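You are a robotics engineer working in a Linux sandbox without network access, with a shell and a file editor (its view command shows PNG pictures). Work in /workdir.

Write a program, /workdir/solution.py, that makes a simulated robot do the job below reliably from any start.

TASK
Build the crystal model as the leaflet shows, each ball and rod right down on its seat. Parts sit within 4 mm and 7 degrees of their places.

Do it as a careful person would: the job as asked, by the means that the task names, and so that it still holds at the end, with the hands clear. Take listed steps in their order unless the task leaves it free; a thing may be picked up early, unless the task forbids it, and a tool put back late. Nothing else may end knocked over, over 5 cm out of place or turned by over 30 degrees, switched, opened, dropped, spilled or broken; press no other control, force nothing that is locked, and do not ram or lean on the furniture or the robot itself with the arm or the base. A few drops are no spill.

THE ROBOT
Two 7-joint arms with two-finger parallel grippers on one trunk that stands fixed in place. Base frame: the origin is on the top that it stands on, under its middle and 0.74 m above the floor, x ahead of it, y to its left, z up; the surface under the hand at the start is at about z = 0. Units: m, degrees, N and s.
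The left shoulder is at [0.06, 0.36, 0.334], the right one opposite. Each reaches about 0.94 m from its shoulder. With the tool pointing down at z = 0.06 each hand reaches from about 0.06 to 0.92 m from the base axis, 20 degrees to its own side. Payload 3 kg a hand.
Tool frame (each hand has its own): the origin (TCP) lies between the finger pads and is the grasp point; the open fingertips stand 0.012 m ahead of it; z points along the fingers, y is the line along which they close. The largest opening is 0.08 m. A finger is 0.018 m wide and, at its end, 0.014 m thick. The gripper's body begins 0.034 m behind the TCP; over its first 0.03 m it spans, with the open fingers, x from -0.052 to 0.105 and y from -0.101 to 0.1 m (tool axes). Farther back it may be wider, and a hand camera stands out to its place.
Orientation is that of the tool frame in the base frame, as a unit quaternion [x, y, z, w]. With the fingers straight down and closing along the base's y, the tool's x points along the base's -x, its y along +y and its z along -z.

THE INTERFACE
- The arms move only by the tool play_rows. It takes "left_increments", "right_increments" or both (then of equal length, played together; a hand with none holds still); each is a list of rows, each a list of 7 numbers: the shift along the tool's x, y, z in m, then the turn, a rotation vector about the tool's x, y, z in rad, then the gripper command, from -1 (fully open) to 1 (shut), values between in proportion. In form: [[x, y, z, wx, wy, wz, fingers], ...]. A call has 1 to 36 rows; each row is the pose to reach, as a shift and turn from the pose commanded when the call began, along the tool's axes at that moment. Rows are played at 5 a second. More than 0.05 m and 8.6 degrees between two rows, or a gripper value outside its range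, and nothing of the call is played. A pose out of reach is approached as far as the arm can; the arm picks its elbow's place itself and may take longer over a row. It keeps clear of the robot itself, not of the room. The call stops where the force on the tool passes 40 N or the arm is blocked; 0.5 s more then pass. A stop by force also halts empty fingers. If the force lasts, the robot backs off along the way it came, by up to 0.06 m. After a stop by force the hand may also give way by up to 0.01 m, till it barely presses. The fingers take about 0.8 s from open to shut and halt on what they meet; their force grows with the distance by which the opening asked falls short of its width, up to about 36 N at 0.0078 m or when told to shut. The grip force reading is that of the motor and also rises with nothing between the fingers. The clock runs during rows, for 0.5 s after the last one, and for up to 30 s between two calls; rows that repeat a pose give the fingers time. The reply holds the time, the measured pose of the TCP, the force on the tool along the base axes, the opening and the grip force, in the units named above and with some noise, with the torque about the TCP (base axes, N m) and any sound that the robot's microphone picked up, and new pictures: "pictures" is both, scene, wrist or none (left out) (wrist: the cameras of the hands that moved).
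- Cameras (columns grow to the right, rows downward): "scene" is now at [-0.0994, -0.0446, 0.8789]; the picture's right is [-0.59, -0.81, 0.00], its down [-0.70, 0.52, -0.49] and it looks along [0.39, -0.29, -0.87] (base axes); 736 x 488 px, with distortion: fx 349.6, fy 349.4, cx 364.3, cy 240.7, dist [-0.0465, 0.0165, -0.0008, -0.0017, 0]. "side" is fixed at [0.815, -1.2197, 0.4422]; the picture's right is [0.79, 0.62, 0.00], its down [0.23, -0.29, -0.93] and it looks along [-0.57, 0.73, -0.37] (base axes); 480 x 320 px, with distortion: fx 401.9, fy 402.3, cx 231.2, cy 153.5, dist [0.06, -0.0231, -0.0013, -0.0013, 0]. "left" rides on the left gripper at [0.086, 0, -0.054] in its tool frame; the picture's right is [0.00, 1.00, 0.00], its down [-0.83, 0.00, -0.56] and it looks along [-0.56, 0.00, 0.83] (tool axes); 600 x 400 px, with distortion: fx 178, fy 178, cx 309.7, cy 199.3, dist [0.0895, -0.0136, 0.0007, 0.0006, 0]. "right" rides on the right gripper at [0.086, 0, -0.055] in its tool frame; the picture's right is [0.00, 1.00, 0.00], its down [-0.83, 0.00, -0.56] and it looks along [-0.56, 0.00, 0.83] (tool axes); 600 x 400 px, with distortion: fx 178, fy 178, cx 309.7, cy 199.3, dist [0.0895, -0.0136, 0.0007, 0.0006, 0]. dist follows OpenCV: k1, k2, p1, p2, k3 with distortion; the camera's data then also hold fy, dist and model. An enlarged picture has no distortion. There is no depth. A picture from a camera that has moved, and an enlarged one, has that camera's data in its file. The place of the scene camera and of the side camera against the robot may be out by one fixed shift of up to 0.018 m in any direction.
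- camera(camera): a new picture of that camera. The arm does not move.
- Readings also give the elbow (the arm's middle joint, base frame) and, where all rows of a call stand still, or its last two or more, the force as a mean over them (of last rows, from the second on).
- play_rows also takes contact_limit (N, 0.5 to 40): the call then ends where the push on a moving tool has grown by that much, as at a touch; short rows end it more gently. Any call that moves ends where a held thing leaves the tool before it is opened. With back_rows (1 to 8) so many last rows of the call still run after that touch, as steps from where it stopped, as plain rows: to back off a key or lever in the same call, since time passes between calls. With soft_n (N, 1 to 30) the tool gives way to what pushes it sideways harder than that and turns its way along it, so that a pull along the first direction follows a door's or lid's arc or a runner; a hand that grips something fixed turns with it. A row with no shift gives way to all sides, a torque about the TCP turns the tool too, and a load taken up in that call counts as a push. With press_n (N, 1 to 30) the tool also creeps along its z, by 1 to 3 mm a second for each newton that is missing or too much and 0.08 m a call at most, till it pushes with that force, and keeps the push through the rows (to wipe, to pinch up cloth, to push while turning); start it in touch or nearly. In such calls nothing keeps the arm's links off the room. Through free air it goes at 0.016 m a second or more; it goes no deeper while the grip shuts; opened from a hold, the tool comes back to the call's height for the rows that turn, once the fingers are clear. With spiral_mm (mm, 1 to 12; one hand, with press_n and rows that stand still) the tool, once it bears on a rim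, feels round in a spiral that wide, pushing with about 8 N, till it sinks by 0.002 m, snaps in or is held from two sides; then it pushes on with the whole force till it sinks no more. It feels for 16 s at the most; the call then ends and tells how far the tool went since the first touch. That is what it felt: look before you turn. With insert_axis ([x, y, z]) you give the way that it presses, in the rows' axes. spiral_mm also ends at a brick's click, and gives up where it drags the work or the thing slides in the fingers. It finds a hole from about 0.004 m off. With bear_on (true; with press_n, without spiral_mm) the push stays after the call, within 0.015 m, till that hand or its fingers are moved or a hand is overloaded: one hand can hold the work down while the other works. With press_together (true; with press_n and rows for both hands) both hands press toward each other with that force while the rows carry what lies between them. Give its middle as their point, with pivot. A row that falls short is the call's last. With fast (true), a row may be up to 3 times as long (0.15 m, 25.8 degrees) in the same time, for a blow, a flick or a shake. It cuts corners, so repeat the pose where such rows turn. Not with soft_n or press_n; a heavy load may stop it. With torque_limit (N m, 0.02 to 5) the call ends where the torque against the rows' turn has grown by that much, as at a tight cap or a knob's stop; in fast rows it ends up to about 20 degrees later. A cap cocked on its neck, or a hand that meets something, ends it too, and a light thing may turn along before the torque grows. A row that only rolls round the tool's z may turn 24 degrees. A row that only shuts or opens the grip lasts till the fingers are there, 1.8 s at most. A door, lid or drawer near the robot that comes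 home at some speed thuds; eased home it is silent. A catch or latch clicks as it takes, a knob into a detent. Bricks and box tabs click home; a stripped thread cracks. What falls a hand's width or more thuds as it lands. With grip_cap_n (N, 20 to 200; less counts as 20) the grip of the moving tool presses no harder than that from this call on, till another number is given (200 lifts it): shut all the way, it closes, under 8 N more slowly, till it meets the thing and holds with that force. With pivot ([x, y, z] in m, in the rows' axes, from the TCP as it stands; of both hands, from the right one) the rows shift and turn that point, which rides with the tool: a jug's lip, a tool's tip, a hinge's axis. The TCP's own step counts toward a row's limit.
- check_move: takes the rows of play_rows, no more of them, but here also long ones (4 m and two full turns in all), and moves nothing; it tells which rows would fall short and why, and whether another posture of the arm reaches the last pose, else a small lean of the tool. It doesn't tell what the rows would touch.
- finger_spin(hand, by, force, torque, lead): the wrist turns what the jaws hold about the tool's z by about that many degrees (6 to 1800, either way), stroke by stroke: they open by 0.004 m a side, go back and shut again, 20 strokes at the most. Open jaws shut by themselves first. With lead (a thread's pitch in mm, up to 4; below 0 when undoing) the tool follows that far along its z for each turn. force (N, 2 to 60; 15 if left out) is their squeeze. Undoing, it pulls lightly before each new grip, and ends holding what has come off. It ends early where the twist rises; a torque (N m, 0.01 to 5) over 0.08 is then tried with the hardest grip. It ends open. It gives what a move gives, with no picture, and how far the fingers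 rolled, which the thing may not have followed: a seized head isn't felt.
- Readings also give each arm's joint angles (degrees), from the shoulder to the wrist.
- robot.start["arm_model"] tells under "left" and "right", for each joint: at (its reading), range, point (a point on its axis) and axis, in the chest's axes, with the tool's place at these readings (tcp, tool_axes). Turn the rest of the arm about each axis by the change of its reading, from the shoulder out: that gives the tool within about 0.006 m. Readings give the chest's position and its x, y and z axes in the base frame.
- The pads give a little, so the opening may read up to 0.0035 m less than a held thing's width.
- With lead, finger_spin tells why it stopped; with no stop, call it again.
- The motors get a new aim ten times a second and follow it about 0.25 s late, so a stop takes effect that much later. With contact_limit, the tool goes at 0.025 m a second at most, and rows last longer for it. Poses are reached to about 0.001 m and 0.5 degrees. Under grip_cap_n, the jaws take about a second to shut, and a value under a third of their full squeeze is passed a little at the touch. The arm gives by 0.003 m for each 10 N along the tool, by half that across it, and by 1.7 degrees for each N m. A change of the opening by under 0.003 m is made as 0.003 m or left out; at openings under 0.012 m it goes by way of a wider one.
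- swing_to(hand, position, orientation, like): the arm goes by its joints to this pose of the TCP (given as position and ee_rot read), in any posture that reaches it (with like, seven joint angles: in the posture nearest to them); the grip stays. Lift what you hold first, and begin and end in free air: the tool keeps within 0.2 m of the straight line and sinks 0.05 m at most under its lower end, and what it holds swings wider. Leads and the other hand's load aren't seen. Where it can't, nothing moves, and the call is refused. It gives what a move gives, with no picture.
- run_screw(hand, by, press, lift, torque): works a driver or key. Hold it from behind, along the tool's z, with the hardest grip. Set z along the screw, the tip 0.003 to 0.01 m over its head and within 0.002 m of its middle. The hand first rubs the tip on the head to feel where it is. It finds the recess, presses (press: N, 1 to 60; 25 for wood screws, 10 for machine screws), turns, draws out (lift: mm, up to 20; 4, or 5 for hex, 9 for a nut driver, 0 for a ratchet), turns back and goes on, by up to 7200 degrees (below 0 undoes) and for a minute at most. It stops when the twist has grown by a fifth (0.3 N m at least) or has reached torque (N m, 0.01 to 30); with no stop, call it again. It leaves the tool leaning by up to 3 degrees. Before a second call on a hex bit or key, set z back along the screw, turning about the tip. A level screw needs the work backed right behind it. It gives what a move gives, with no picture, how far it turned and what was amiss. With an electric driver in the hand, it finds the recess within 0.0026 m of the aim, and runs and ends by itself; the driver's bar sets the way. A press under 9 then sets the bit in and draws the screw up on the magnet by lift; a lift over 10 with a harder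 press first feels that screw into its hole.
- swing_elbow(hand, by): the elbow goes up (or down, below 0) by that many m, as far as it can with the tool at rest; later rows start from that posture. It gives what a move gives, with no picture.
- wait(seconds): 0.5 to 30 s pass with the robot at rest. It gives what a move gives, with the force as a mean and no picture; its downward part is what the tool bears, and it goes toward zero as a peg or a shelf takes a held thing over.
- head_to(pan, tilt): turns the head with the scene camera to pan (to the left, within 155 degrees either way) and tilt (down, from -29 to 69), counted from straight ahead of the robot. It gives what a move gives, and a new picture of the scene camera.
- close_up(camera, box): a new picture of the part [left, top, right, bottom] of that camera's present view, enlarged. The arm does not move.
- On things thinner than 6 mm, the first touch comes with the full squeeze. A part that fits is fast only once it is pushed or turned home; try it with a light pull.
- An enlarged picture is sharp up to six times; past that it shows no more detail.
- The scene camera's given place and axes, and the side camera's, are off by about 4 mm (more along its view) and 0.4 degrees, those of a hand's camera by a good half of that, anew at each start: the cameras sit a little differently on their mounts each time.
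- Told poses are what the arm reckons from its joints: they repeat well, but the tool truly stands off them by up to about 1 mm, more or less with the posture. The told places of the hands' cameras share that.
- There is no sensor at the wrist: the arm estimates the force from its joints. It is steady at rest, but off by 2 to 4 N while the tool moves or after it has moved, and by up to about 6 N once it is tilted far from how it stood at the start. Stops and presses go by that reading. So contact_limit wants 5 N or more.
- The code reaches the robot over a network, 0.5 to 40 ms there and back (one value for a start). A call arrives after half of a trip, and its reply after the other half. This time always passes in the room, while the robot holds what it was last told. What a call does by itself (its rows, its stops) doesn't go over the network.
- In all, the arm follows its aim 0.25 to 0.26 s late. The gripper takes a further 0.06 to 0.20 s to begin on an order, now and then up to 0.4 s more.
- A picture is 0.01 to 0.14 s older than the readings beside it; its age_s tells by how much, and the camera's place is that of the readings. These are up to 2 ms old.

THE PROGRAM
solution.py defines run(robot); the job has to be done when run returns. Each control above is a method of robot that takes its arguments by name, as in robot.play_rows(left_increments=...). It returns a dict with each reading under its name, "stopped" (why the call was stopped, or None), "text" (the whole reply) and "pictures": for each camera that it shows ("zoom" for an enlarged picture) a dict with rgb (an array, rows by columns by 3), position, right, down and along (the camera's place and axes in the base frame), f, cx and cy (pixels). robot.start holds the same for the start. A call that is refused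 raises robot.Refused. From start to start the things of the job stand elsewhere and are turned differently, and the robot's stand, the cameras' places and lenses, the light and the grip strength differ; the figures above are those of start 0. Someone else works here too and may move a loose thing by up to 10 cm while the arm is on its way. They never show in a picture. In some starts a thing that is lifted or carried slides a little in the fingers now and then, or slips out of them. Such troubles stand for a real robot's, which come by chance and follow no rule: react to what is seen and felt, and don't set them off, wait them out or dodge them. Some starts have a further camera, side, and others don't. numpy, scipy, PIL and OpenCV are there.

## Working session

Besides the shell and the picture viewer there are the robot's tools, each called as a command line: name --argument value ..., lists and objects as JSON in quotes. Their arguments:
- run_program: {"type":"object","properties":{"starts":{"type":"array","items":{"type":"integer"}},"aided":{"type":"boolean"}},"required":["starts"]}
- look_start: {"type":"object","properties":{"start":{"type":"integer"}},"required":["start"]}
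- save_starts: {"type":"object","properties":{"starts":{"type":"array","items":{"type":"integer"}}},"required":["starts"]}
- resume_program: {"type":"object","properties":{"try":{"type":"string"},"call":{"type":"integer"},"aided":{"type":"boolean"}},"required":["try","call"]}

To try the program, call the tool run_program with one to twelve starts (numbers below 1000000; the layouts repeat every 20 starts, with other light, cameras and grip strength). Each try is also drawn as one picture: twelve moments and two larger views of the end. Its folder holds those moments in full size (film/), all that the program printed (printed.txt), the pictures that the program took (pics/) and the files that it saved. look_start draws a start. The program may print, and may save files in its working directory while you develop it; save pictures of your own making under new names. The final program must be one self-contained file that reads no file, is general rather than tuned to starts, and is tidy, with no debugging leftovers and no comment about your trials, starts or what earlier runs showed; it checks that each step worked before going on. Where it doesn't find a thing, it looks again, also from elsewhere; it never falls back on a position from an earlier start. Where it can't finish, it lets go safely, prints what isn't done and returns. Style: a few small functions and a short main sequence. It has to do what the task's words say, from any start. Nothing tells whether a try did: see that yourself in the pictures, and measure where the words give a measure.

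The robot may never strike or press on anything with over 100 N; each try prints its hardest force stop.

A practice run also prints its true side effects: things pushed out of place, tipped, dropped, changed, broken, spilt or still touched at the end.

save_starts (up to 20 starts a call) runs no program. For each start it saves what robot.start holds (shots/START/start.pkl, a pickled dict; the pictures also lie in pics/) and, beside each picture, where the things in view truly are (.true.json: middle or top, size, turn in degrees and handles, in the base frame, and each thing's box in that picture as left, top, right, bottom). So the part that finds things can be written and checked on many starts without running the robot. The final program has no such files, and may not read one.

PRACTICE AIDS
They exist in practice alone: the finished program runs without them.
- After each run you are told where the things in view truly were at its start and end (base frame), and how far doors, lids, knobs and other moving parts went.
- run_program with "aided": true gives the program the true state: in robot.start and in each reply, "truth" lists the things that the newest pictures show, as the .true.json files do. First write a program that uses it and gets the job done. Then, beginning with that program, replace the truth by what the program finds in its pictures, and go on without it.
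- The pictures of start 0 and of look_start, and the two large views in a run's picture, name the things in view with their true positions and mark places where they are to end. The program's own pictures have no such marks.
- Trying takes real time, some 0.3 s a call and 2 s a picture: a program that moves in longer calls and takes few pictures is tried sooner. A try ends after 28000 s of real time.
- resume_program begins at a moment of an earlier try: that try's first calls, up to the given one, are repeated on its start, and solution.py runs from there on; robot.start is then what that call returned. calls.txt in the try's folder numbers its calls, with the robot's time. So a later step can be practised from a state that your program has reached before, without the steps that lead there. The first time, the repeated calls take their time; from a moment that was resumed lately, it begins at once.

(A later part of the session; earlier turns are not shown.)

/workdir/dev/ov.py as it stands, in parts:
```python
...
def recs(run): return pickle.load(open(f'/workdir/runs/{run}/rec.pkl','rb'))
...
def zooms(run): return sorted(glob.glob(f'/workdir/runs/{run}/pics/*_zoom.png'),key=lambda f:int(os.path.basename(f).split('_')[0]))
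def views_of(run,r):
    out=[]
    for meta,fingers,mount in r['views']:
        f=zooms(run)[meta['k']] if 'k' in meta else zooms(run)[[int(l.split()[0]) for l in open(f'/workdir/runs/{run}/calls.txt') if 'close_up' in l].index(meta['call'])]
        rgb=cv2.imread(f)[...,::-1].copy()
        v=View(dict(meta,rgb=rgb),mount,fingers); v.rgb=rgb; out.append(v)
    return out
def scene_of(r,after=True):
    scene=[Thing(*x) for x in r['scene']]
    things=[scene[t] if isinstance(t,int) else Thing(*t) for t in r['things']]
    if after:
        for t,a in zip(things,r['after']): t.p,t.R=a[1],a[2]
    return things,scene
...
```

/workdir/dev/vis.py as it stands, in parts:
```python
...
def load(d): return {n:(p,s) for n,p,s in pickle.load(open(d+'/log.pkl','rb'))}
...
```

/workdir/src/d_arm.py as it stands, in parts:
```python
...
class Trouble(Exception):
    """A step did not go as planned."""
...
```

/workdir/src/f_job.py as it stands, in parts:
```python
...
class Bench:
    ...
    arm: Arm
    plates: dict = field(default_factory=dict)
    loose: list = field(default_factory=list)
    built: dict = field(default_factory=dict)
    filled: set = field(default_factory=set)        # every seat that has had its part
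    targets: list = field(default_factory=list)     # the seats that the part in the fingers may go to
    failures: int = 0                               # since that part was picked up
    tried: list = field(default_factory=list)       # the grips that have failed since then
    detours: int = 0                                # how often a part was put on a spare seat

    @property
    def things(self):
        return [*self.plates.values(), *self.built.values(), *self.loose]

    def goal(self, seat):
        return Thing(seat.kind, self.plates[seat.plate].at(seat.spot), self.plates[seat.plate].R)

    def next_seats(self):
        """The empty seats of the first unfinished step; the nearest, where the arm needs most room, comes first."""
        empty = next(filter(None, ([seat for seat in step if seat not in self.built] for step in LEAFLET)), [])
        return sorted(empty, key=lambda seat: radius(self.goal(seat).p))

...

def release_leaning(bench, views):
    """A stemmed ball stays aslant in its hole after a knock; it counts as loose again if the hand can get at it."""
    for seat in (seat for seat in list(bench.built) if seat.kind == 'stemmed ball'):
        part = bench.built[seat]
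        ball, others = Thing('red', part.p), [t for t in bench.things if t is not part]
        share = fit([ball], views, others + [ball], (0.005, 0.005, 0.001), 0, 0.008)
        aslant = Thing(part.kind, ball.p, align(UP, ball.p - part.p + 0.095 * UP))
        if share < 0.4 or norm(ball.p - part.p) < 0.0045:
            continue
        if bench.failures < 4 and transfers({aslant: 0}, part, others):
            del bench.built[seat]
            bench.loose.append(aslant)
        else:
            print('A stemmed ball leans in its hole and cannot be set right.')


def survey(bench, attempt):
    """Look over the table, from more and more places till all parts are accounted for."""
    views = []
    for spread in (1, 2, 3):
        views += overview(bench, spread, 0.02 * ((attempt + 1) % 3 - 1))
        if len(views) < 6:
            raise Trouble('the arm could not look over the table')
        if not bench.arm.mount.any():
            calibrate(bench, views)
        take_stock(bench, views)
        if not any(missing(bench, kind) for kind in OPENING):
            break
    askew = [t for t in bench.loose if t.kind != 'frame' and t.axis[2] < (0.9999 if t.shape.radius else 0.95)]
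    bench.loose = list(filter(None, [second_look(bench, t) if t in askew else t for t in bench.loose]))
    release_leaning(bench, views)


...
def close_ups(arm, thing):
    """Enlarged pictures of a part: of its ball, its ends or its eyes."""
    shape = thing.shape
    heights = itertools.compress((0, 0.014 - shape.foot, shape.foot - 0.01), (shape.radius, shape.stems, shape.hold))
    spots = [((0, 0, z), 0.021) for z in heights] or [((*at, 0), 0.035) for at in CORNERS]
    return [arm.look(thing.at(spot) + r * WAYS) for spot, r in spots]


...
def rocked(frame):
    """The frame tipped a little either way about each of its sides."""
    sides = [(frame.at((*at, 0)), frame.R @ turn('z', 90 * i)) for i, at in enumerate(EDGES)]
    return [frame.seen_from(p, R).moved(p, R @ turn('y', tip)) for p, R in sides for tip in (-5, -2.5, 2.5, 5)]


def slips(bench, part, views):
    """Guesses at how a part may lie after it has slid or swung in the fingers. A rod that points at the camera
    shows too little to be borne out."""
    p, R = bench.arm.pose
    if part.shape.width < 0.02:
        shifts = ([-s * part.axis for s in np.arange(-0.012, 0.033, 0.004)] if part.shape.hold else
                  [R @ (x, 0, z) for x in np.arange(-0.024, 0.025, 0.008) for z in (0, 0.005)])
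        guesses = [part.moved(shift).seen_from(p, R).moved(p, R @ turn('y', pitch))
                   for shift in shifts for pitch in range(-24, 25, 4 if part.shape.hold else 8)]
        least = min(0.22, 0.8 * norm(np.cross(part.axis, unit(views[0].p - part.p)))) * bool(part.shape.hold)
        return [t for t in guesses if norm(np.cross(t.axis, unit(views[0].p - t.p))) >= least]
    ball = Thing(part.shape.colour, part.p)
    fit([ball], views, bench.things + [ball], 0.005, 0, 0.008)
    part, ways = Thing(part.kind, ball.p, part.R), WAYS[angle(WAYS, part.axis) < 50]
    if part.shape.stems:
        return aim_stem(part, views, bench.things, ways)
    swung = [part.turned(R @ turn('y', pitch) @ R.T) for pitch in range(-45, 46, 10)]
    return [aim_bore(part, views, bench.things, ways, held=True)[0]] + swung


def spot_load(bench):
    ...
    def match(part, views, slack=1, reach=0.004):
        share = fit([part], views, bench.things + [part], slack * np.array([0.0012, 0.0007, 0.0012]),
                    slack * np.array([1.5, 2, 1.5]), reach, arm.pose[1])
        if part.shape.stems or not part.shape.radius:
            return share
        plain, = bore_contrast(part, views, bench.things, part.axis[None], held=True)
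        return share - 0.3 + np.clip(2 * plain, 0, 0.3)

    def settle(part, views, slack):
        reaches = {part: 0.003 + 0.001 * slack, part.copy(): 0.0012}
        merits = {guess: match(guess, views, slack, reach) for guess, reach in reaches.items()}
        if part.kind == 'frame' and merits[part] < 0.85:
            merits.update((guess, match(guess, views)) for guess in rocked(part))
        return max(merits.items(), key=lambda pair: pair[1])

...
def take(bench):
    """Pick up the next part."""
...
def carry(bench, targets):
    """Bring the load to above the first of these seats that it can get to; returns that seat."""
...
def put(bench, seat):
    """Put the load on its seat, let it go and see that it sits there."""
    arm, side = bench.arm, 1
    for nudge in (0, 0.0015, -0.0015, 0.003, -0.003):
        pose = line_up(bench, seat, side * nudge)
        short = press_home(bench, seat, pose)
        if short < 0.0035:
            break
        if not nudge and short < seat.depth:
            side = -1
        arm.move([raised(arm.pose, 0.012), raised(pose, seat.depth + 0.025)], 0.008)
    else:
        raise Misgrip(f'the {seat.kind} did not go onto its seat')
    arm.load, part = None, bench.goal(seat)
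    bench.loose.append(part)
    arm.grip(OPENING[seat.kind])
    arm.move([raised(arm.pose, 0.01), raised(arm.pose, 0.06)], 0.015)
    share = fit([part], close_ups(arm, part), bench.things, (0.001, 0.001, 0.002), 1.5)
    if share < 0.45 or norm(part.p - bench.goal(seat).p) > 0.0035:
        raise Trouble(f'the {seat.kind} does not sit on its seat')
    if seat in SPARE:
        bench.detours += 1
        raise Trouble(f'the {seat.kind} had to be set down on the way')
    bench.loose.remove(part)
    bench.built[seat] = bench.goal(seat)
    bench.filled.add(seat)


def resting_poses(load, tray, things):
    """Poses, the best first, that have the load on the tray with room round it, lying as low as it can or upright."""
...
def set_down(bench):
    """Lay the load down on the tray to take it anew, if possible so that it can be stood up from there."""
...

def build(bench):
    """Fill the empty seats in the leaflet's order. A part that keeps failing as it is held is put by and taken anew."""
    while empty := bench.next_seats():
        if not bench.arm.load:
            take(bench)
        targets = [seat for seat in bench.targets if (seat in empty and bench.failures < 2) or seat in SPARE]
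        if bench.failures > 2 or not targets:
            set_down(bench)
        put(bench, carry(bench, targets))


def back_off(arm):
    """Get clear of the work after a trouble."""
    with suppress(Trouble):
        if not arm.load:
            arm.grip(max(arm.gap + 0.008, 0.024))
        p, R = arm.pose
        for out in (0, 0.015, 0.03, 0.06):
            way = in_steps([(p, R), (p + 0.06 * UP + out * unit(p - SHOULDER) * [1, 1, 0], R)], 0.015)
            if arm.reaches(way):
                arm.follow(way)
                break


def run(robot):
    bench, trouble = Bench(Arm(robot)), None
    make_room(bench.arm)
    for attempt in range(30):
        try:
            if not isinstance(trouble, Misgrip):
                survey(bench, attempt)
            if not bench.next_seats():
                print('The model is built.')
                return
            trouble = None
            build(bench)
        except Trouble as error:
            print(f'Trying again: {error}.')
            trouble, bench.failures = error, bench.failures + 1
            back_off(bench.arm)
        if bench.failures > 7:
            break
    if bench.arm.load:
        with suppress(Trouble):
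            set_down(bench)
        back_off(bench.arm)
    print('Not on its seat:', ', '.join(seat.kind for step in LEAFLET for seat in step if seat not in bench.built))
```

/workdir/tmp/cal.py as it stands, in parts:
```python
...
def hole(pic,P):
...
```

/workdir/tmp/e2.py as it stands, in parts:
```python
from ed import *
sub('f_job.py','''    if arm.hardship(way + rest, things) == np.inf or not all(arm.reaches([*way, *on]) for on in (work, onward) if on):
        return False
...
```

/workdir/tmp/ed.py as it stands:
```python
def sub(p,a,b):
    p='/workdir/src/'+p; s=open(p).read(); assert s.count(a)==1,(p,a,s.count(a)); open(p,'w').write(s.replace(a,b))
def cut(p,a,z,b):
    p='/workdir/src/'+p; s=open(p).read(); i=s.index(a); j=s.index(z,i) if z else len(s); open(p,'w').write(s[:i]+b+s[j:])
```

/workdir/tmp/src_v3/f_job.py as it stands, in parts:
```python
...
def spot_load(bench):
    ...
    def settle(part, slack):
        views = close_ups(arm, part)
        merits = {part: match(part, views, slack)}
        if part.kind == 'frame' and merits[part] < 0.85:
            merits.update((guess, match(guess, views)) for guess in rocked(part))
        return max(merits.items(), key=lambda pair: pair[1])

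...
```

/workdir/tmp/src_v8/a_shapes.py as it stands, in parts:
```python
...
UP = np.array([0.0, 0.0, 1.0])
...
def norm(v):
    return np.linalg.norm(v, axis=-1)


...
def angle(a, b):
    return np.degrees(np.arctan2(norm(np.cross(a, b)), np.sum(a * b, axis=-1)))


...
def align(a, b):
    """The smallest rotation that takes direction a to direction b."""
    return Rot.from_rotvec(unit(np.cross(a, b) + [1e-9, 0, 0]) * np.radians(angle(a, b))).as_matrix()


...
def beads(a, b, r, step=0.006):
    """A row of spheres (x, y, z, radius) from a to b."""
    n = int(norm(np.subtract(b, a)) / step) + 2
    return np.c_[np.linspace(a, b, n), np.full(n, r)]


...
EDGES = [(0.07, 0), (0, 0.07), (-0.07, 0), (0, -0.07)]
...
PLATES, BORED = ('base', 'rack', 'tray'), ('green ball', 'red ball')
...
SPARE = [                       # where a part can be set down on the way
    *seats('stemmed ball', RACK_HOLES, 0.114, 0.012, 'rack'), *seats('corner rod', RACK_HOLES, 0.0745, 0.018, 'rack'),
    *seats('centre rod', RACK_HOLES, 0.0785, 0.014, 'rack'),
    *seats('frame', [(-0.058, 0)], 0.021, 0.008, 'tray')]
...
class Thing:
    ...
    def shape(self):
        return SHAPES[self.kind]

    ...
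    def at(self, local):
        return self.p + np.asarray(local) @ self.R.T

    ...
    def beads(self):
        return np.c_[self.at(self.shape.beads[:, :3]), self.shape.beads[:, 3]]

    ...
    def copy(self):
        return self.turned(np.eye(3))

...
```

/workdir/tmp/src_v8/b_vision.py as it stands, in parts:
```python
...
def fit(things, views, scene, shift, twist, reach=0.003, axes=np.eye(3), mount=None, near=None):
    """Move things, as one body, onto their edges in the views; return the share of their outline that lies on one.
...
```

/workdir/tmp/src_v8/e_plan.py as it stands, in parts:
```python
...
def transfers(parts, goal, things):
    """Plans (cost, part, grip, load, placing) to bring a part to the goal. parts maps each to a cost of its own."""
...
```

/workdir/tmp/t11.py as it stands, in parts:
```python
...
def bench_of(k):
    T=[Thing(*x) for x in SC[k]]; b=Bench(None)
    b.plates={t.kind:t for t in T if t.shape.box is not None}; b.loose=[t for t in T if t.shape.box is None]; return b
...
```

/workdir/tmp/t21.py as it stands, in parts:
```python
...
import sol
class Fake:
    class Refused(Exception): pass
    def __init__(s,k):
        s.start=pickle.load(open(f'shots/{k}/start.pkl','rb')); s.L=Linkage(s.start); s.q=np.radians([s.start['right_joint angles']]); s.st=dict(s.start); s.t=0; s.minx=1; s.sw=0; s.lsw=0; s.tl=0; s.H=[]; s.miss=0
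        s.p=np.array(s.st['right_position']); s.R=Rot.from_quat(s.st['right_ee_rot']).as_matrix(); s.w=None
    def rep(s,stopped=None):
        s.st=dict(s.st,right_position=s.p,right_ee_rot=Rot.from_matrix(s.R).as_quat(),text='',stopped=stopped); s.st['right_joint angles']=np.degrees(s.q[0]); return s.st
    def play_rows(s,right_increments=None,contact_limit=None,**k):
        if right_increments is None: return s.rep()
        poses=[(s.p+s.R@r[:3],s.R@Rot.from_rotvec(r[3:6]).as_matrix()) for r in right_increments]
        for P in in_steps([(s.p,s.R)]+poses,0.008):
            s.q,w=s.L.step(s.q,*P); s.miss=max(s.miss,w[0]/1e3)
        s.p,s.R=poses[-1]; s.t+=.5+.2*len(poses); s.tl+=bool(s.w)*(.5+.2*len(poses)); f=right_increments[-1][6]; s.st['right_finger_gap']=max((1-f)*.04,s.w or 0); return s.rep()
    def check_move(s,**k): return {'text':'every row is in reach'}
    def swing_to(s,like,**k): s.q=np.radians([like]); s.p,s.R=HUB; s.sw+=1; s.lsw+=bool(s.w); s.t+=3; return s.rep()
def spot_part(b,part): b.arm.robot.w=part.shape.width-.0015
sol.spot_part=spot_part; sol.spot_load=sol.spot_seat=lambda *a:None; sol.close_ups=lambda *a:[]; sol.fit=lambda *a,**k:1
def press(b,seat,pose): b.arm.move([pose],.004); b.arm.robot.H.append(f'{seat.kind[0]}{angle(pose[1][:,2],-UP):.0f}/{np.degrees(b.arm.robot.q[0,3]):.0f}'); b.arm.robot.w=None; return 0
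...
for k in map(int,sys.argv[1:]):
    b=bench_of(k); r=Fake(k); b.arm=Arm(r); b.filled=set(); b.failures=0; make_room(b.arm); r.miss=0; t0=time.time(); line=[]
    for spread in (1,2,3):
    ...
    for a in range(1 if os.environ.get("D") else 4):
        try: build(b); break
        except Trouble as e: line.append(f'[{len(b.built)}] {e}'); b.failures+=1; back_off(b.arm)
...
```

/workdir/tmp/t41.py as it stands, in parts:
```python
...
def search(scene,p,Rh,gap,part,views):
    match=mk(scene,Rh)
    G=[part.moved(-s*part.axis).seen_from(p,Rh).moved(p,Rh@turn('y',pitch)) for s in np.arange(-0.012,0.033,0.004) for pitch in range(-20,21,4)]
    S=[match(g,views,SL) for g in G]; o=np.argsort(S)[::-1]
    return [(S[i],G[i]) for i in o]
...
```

View /workdir/tmp/a.png

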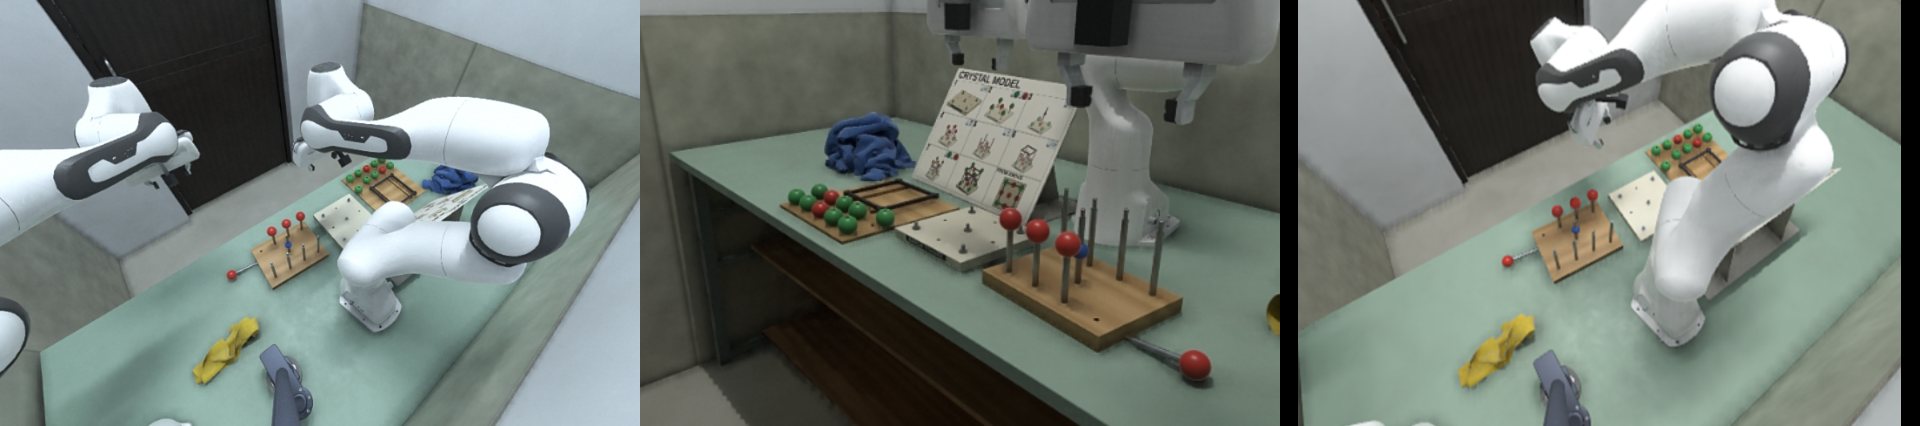

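```bash
cd /workdir; python3 - <<'E'
import re,numpy as np,json
for d in ('012_start16','020_start36','023_start116'):
    try: L=open(f'runs/{d}/log.txt').read().split('\n')
    except Exception as e: print(e); continue
    Q=set()
    for l in L:
        m=re.search(r' q \[([^\]]*)\]',l)
        if m:
            q=np.array(m[1].split(),int)
            if q[1]>12: Q.add((int(q[0]//4*4),int(q[1]//4*4),'LEANT' if 'leant' in l else ''))
    print(d,sorted(Q))
T=json.load(open('shots/16/pics/000_side.true.json'))
print(set(t['name'] for t in (T if isinstance(T,list) else T['things'])))
E
```

```text
[Errno 2] No such file or directory: 'runs/012_start16/log.txt'
020_start36 [(-84, 20, ''), (-76, 32, ''), (-76, 40, ''), (-72, 24, ''), (-72, 36, ''), (-72, 40, ''), (-72, 44, ''), (-68, 28, ''), (-68, 32, ''), (-64, 20, ''), (-64, 28, ''), (-64, 32, ''), (-64, 36, ''), (-60, 24, ''), (-60, 28, ''), (-60, 32, ''), (-48, 28, ''), (-48, 32, ''), (-48, 36, ''), (-36, 16, ''), (-36, 20, ''), (-36, 24, ''), (-36, 28, ''), (-32, 20, ''), (-28, 40, ''), (-28, 44, ''), (-24, 32, ''), (-20, 28, ''), (-20, 36, 'LEANT'), (-8, 16, ''), (0, 12, ''), (12, 20, ''), (12, 28, ''), (12, 36, ''), (16, 40, ''), (16, 44, ''), (20, 44, ''), (20, 48, ''), (28, 16, ''), (44, 16, ''), (84, 28, '')]
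023_start116 [(-56, 32, ''), (-52, 28, ''), (-52, 40, ''), (-48, 20, ''), (-48, 24, ''), (-48, 36, ''), (-48, 40, ''), (-44, 28, ''), (-40, 16, ''), (-40, 20, ''), (-40, 24, ''), (-40, 28, ''), (-40, 40, ''), (-40, 44, ''), (-36, 28, ''), (-32, 12, ''), (-32, 16, ''), (-32, 20, ''), (-32, 24, ''), (-32, 28, ''), (-32, 32, ''), (-32, 36, ''), (-28, 16, ''), (-28, 24, ''), (-28, 28, ''), (-24, 20, ''), (-24, 28, ''), (-24, 32, ''), (-24, 32, 'LEANT'), (-24, 36, ''), (-20, 12, ''), (-20, 16, ''), (-20, 24, ''), (-12, 24, ''), (-12, 28, ''), (-12, 32, ''), (0, 20, ''), (0, 28, ''), (0, 32, ''), (0, 36, ''), (8, 32, ''), (12, 16, ''), (16, 16, ''), (16, 44, ''), (20, 44, ''), (20, 48, ''), (32, 16, '')]
{'red ball', 'square frame', 'crystal model base', 'stemmed red ball', 'corner rod', 'green ball'}
```

```bash
cd /workdir; cat > tmp/t108.py <<'E'
import sys; sys.path.insert(0,'/workdir/dev')
from ov import *
import ov
out=[]
for run in sorted(os.listdir('runs')):
    if not run.startswith(tuple(sys.argv[1:])) or not os.path.exists(f'runs/{run}/rec.pkl'): continue
    R=recs(run); Z=zooms(run); ov.zooms=lambda run:Z
    for i,r in enumerate(R):
        if r['who']=='put' and r['after'][0][0]=='stemmed ball':
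            things,scene=scene_of(r); part=things[0]; V=views_of(run,r); others=[t for t in scene if t is not part]
            plate=[t for t in scene if t.kind=='base'][0]; g=min((plate.at((*e,.111)) for e in EDGES),key=lambda g:norm(g-part.p))
            if norm(g-part.p)>.02: continue
            ball=Thing('red',g); s=fit([ball],V,others+[ball],(0.005,0.005,0.001),0,0.008)
            out.append((norm(ball.p-g)*1e3,s,run,i,norm(part.p-g)*1e3))
    ov.zooms=zooms
out.sort(reverse=True); print(len(out),np.percentile([o[0] for o in out],[50,90]))
for o in out[:8]: print(f'{o[0]:.1f} {o[1]:.2f}',o[2],o[3],f'{o[4]:.1f}')
E
python3 tmp/t108.py 028 027 & python3 tmp/t108.py 022 023 025 > tmp/o2; wait; cat tmp/o2
```

```text
56 [0.9896 1.6217]
6.2 0.99 028_start81 107 3.1
2.9 0.98 027_start61 123 1.5
1.9 0.99 028_start66 91 1.1
1.8 0.99 028_start70 95 1.2
1.7 0.98 028_start69 91 0.9
1.7 1.00 027_start61 157 1.8
1.6 1.00 028_start73 90 1.0
1.6 1.00 027_start54 90 1.1
129 [0.9262 1.9523]
2.7 0.98 022_start49 62 1.2
2.4 1.00 023_start113 95 1.2
2.3 1.00 023_start109 94 0.9
2.3 0.97 022_start41 63 1.1
2.3 0.95 023_start119 134 1.0
2.2 1.00 022_start40 64 1.3
2.2 0.99 025_start126 90 1.2
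2.1 0.99 025_start130 110 1.2
```

```bash
cd /workdir/tmp; cat > e3.py <<'E'
from ed import *
cut('f_job.py','def release_leaning','def survey','''def leaning(bench, part, views):
    """A seated stemmed ball as it stands aslant in its hole, as they do after a knock; else None."""
    if part.kind != 'stemmed ball':
        return None
    ball, others = Thing('red', part.p), [t for t in bench.things if t is not part]
    share = fit([ball], views, others + [ball], (0.005, 0.005, 0.001), 0, 0.008)
    aslant = Thing(part.kind, ball.p, align(UP, ball.p - part.p + 0.095 * UP))
    return aslant if share > 0.4 and norm(ball.p - part.p) > 0.0045 else None


def release_leaning(bench, views):
    """A stemmed ball that leans counts as loose again if the hand can get at it."""
    bench.flawed = False
    for seat, part in list(bench.built.items()):
        aslant, others = leaning(bench, part, views), [t for t in bench.things if t is not part]
        if aslant and bench.failures < 4 and transfers({aslant: 0}, part, others):
            del bench.built[seat]
            bench.loose.append(aslant)
        elif aslant:
            bench.flawed = True


''')
sub('f_job.py','''    detours: int = 0                                # how often a part was put on a spare seat
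''','''    detours: int = 0                                # how often a part was put on a spare seat
    flawed: bool = False                            # whether a stemmed ball leans where the hand can't get at it
''')
sub('f_job.py','''        if part.kind == 'frame' and merits[part] < 0.85:
            merits.update((guess, match(guess, views)) for guess in rocked(part))
''','''        if part.kind != 'frame':
            freer = max(merits, key=merits.get).copy()          # a slide toward the camera shows only in its size
            merits[freer] = match(freer, views, 3.5, 0.002) - 0.02
        elif merits[part] < 0.85:
            merits.update((guess, match(guess, views)) for guess in rocked(part))
''')
sub('f_job.py','''    share = fit([part], close_ups(arm, part), bench.things, (0.001, 0.001, 0.002), 1.5)
''','''    views = close_ups(arm, part)
    share = fit([part], views, bench.things, (0.001, 0.001, 0.002), 1.5)
''')
sub('f_job.py','''    bench.filled.add(seat)
''','''    bench.filled.add(seat)
    if leaning(bench, bench.built[seat], views):
        raise Trouble(f'the {seat.kind} leans in its hole')
''')
cut('f_job.py','def build(bench)','def back_off','''def build(bench):
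    """Fill the empty seats in the leaflet's order, with a halt before the frame, which shuts in what is under it.
    A part that keeps failing as it is held is put by and taken anew."""
    while empty := bench.next_seats():
        if not bench.arm.load:
            take(bench)
        targets = [seat for seat in bench.targets if (seat in empty and bench.failures < 2) or seat in SPARE]
        if bench.failures > 2 or not targets:
            set_down(bench)
        put(bench, carry(bench, targets))
        if any(seat.kind == 'frame' for seat in bench.next_seats()):
            return


''')
sub('f_job.py','''                print('The model is built.')
''','''                print('Not done: a stemmed ball leans in its hole.' if bench.flawed else 'The model is built.')
''')
E
python3 e3.py; cd ..; awk 'length>120' src/*.py; cat > tmp/t109.py <<'E'
import sys; sys.path.insert(0,'/workdir/dev')
from ov import *
import ov
for run in sys.argv[1:]:
    R=recs(run); Z=zooms(run); ov.zooms=lambda run:Z; out=[]
    for i,r in enumerate(R):
        if r['who']=='spot_load' and i+1<len(R) and R[i+1]['who']=='spot_load' and R[i+1]['n']==r['n'] and r['args'][2]>.002:
            r=max(r,R[i+1],key=lambda r:r['share'])
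            things,scene=scene_of(r); part=things[0]
            if part.kind not in BORED: continue
            V=views_of(run,r); others=[t for t in scene if t is not part]; ax=r['args'][3]
            p=part.copy(); s=fit([p],V,others+[p],3.5*np.array([0.0012,0.0007,0.0012]),3.5*np.array([1.5,2,1.5]),0.002,ax)
            out.append((angle(p.axis,part.axis),angle(part.axis,UP),angle(p.axis,UP),s-r['share']))
    o=np.array(out); print(run,len(o),np.percentile(o,[50,90,100],axis=0).T.round(2).tolist())
    ov.zooms=zooms
E
python3 tmp/t109.py 028_start65 028_start66 028_start67 028_start69 028_start81
```

```text
028_start65 40 [[0.25, 1.92, 2.6], [0.55, 1.63, 2.42], [0.79, 3.0, 3.62], [0.0, 0.09, 0.12]]
028_start66 40 [[0.14, 1.08, 2.27], [0.51, 1.1, 1.35], [0.66, 2.0, 3.03], [-0.0, 0.01, 0.07]]
028_start67 41 [[0.15, 1.01, 4.16], [0.48, 1.36, 2.49], [0.6, 2.45, 3.84], [-0.0, 0.06, 0.09]]
028_start69 40 [[0.1, 1.36, 2.66], [0.52, 1.01, 1.37], [0.71, 2.04, 3.32], [-0.01, 0.01, 0.08]]
028_start81 40 [[0.1, 0.26, 5.07], [0.47, 0.97, 1.68], [0.53, 1.05, 4.89], [-0.01, 0.02, 0.11]]
```

```bash
cd /workdir/tmp; cat > e4.py <<'E'
from ed import *
sub('f_job.py','''        if part.kind != 'frame':
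            freer''','''        if part.shape.stems:
            freer''')
sub('f_job.py','''        elif merits[part] < 0.85:
''','''        if part.kind == 'frame' and merits[part] < 0.85:
''')
E
python3 e4.py; cd ..; sed -i 's/s.q,w=s.L.step(s.q,\*P); s.miss=max(s.miss,w\[0\]\/1e3)/s.q,w=s.L.step(s.q,*P,SPH()); s.miss=max(s.miss,w[0]\/1e3)/' tmp/t21.py; python3 - <<'E'
s=open('/workdir/tmp/t21.py').read()
s=s.replace("class Fake:","B=[None]\ndef SPH():\n    if B[0] is None: return np.zeros((0,4))\n    S=np.vstack([t.beads() for t in B[0].things if t.kind!='leaflet']); return S[S[:,2]>.1]\nclass Fake:")
s=s.replace("b=bench_of(k); r=Fake(k);","b=B[0]=bench_of(k); r=Fake(k);").replace("try: build(b); break","try: build(b); build(b); break").replace("sol.fit=lambda *a,**k:1","sol.fit=lambda *a,**k:1; sol.leaning=lambda *a:None")
open('/workdir/tmp/t21.py','w').write(s)
E
(timeout 570 python3 tmp/t21.py 1 8 13 2 5 0 > tmp/o1 2>&1 & timeout 570 python3 tmp/t21.py 3 4 6 7 10 11 > tmp/o2 2>&1; wait); cat tmp/o1 tmp/o2 | cut -c1-250
```

```text
1 cpu 83 t 554 held 342 swings 8 loaded 1 miss 0.6 built 20 5 6 5 3 [6] the stemmed ball had to be set down on the way
8 cpu 81 t 492 held 309 swings 10 loaded 0 miss 0.8 built 20 5 6 5 3
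13 cpu 72 t 524 held 315 swings 14 loaded 0 miss 0.7 built 20 5 6 5 3
2 cpu 74 t 508 held 314 swings 10 loaded 0 miss 0.6 built 20 5 6 5 3
5 cpu 78 t 529 held 321 swings 14 loaded 0 miss 0.9 built 20 5 6 5 3
0 cpu 70 t 539 held 321 swings 12 loaded 0 miss 0.9 built 20 5 6 5 3
3 cpu 90 t 518 held 318 swings 12 loaded 0 miss 0.9 built 20 5 6 5 3
4 cpu 78 t 516 held 316 swings 9 loaded 0 miss 0.7 built 20 5 6 5 3
6 cpu 76 t 524 held 322 swings 10 loaded 1 miss 0.7 built 20 5 6 5 3
7 cpu 72 t 516 held 322 swings 10 loaded 0 miss 1.2 built 20 5 6 5 3
10 cpu 77 t 508 held 318 swings 9 loaded 0 miss 0.6 built 20 5 6 5 3
11 cpu 69 t 509 held 320 swings 11 loaded 0 miss 0.6 built 20 5 6 5 3
```

```bash
cd /workdir; ls runs | tail -2; awk 'length>120' src/*.py; diff <(cat tmp/src_v8/*.py) <(cat src/*.py) | grep -c '^[<>]'; python3 dev/sum.py 028 67 68 72 74 | cut -c1-200 | head -60
```

```text
028_start75
028_start81
85
028_start67 elb -0.06  |S gr gr 
   [  95  155.3] TROUBLE in carry : a move was stopped: stopped in row 19 (right hand): the held thing left the tool; the commanded pose is now the measured one
   |S re gr gr ce st st st st co co co co fr gr gr re gr gr |S 
   [ 666  795.4] END cpu 133
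028_start68 elb -0.07  |S gr gr re gr 
   [ 142  195.5] TROUBLE in carry : the green ball slipped out of the fingers
   |S gr ?#71 ce st st st st co co co co fr gr 
   [ 553  640.5] TROUBLE in take : the green ball slipped out of the fingers
   |S gr re 
   [ 632  739.2] TROUBLE in take : the green ball slipped out of the fingers
   |S gr gr |S 
   [ 723  845.2] END cpu 169
028_start72 elb -0.07  
   #2 S {} built 0 ['green ball (343.1 -612.1 20.1) tilt 67 head -87 ', 'stemmed ball (368.9 -129.2 40.4) tilt 72 head -87 ']
   [  40   71.8] #3 SECOND green ball (343.1 -612.7 17.4) tilt 58 head -87
   [  49   87.7] #4 SECOND stemmed ball (367.9 -130.2 42.4) tilt 67 head -88
   ?#8 gr gr re gr gr ce 
   [ 222  306.0] TOOK stemmed ball cpu 10.3 posture [ 0.39 37.17  0.1  50.99  0.12  0.5  -0.  ] load (-0.3 -0.0 7.7) tilt 96 roll -2 TOSPARE
   st st 
   [ 285  376.6] TROUBLE in take : the stemmed ball slipped out of the fingers
   |S st 
   [ 347  445.8] TROUBLE in take : the stemmed ball slipped out of the fingers
   |S st co co co co fr gr gr 
   [ 621  751.5] TROUBLE in take : the red ball slipped out of the fingers
   |S re ?#256 gr gr |S 
   [ 739  890.8] END cpu 164
028_start74 elb -0.07  |S 
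   [  42   77.3] TROUBLE in carry : the green ball slipped out of the fingers
   |S gr re gr gr gr ?#80 ce st st st st 
   [ 364  462.8] TROUBLE in take : the corner rod slipped out of the fingers
   [ 389  492.4] #141 SHAFTS cpu 4.6 corner rod (256.0 -372.5 31.2) tilt 90 head -37
   #142 S {} built 10 ['corner rod (256.0 -372.5 31.2) tilt 90 head -37 ']
   [ 398  518.4] #143 SHAFTS cpu 0.1 corner rod (256.1 -372.3 31.7) tilt 90 head -37
   [ 407  539.3] TOOK corner rod cpu 4.5 posture [  0.2   -3.27   0.09 -34.01   0.     0.51  -0.  ] load (-6.1 0.0 9.8) tilt -60 roll -0 TOSPARE
   ?#156 ?#161 ?#172 ?#177 ?#188 ?#193 
   [ 496  641.6] (15.0,18.2,19.6,17.9,17.6) TROUBLE in put : the corner rod did not go onto its seat
   ?#218 co co 
   [ 565  737.4] TROUBLE in take : the corner rod slipped out of the fingers
   |S co co fr gr re gr gr gr |S 
   [ 836 1055.6] END cpu 261
```

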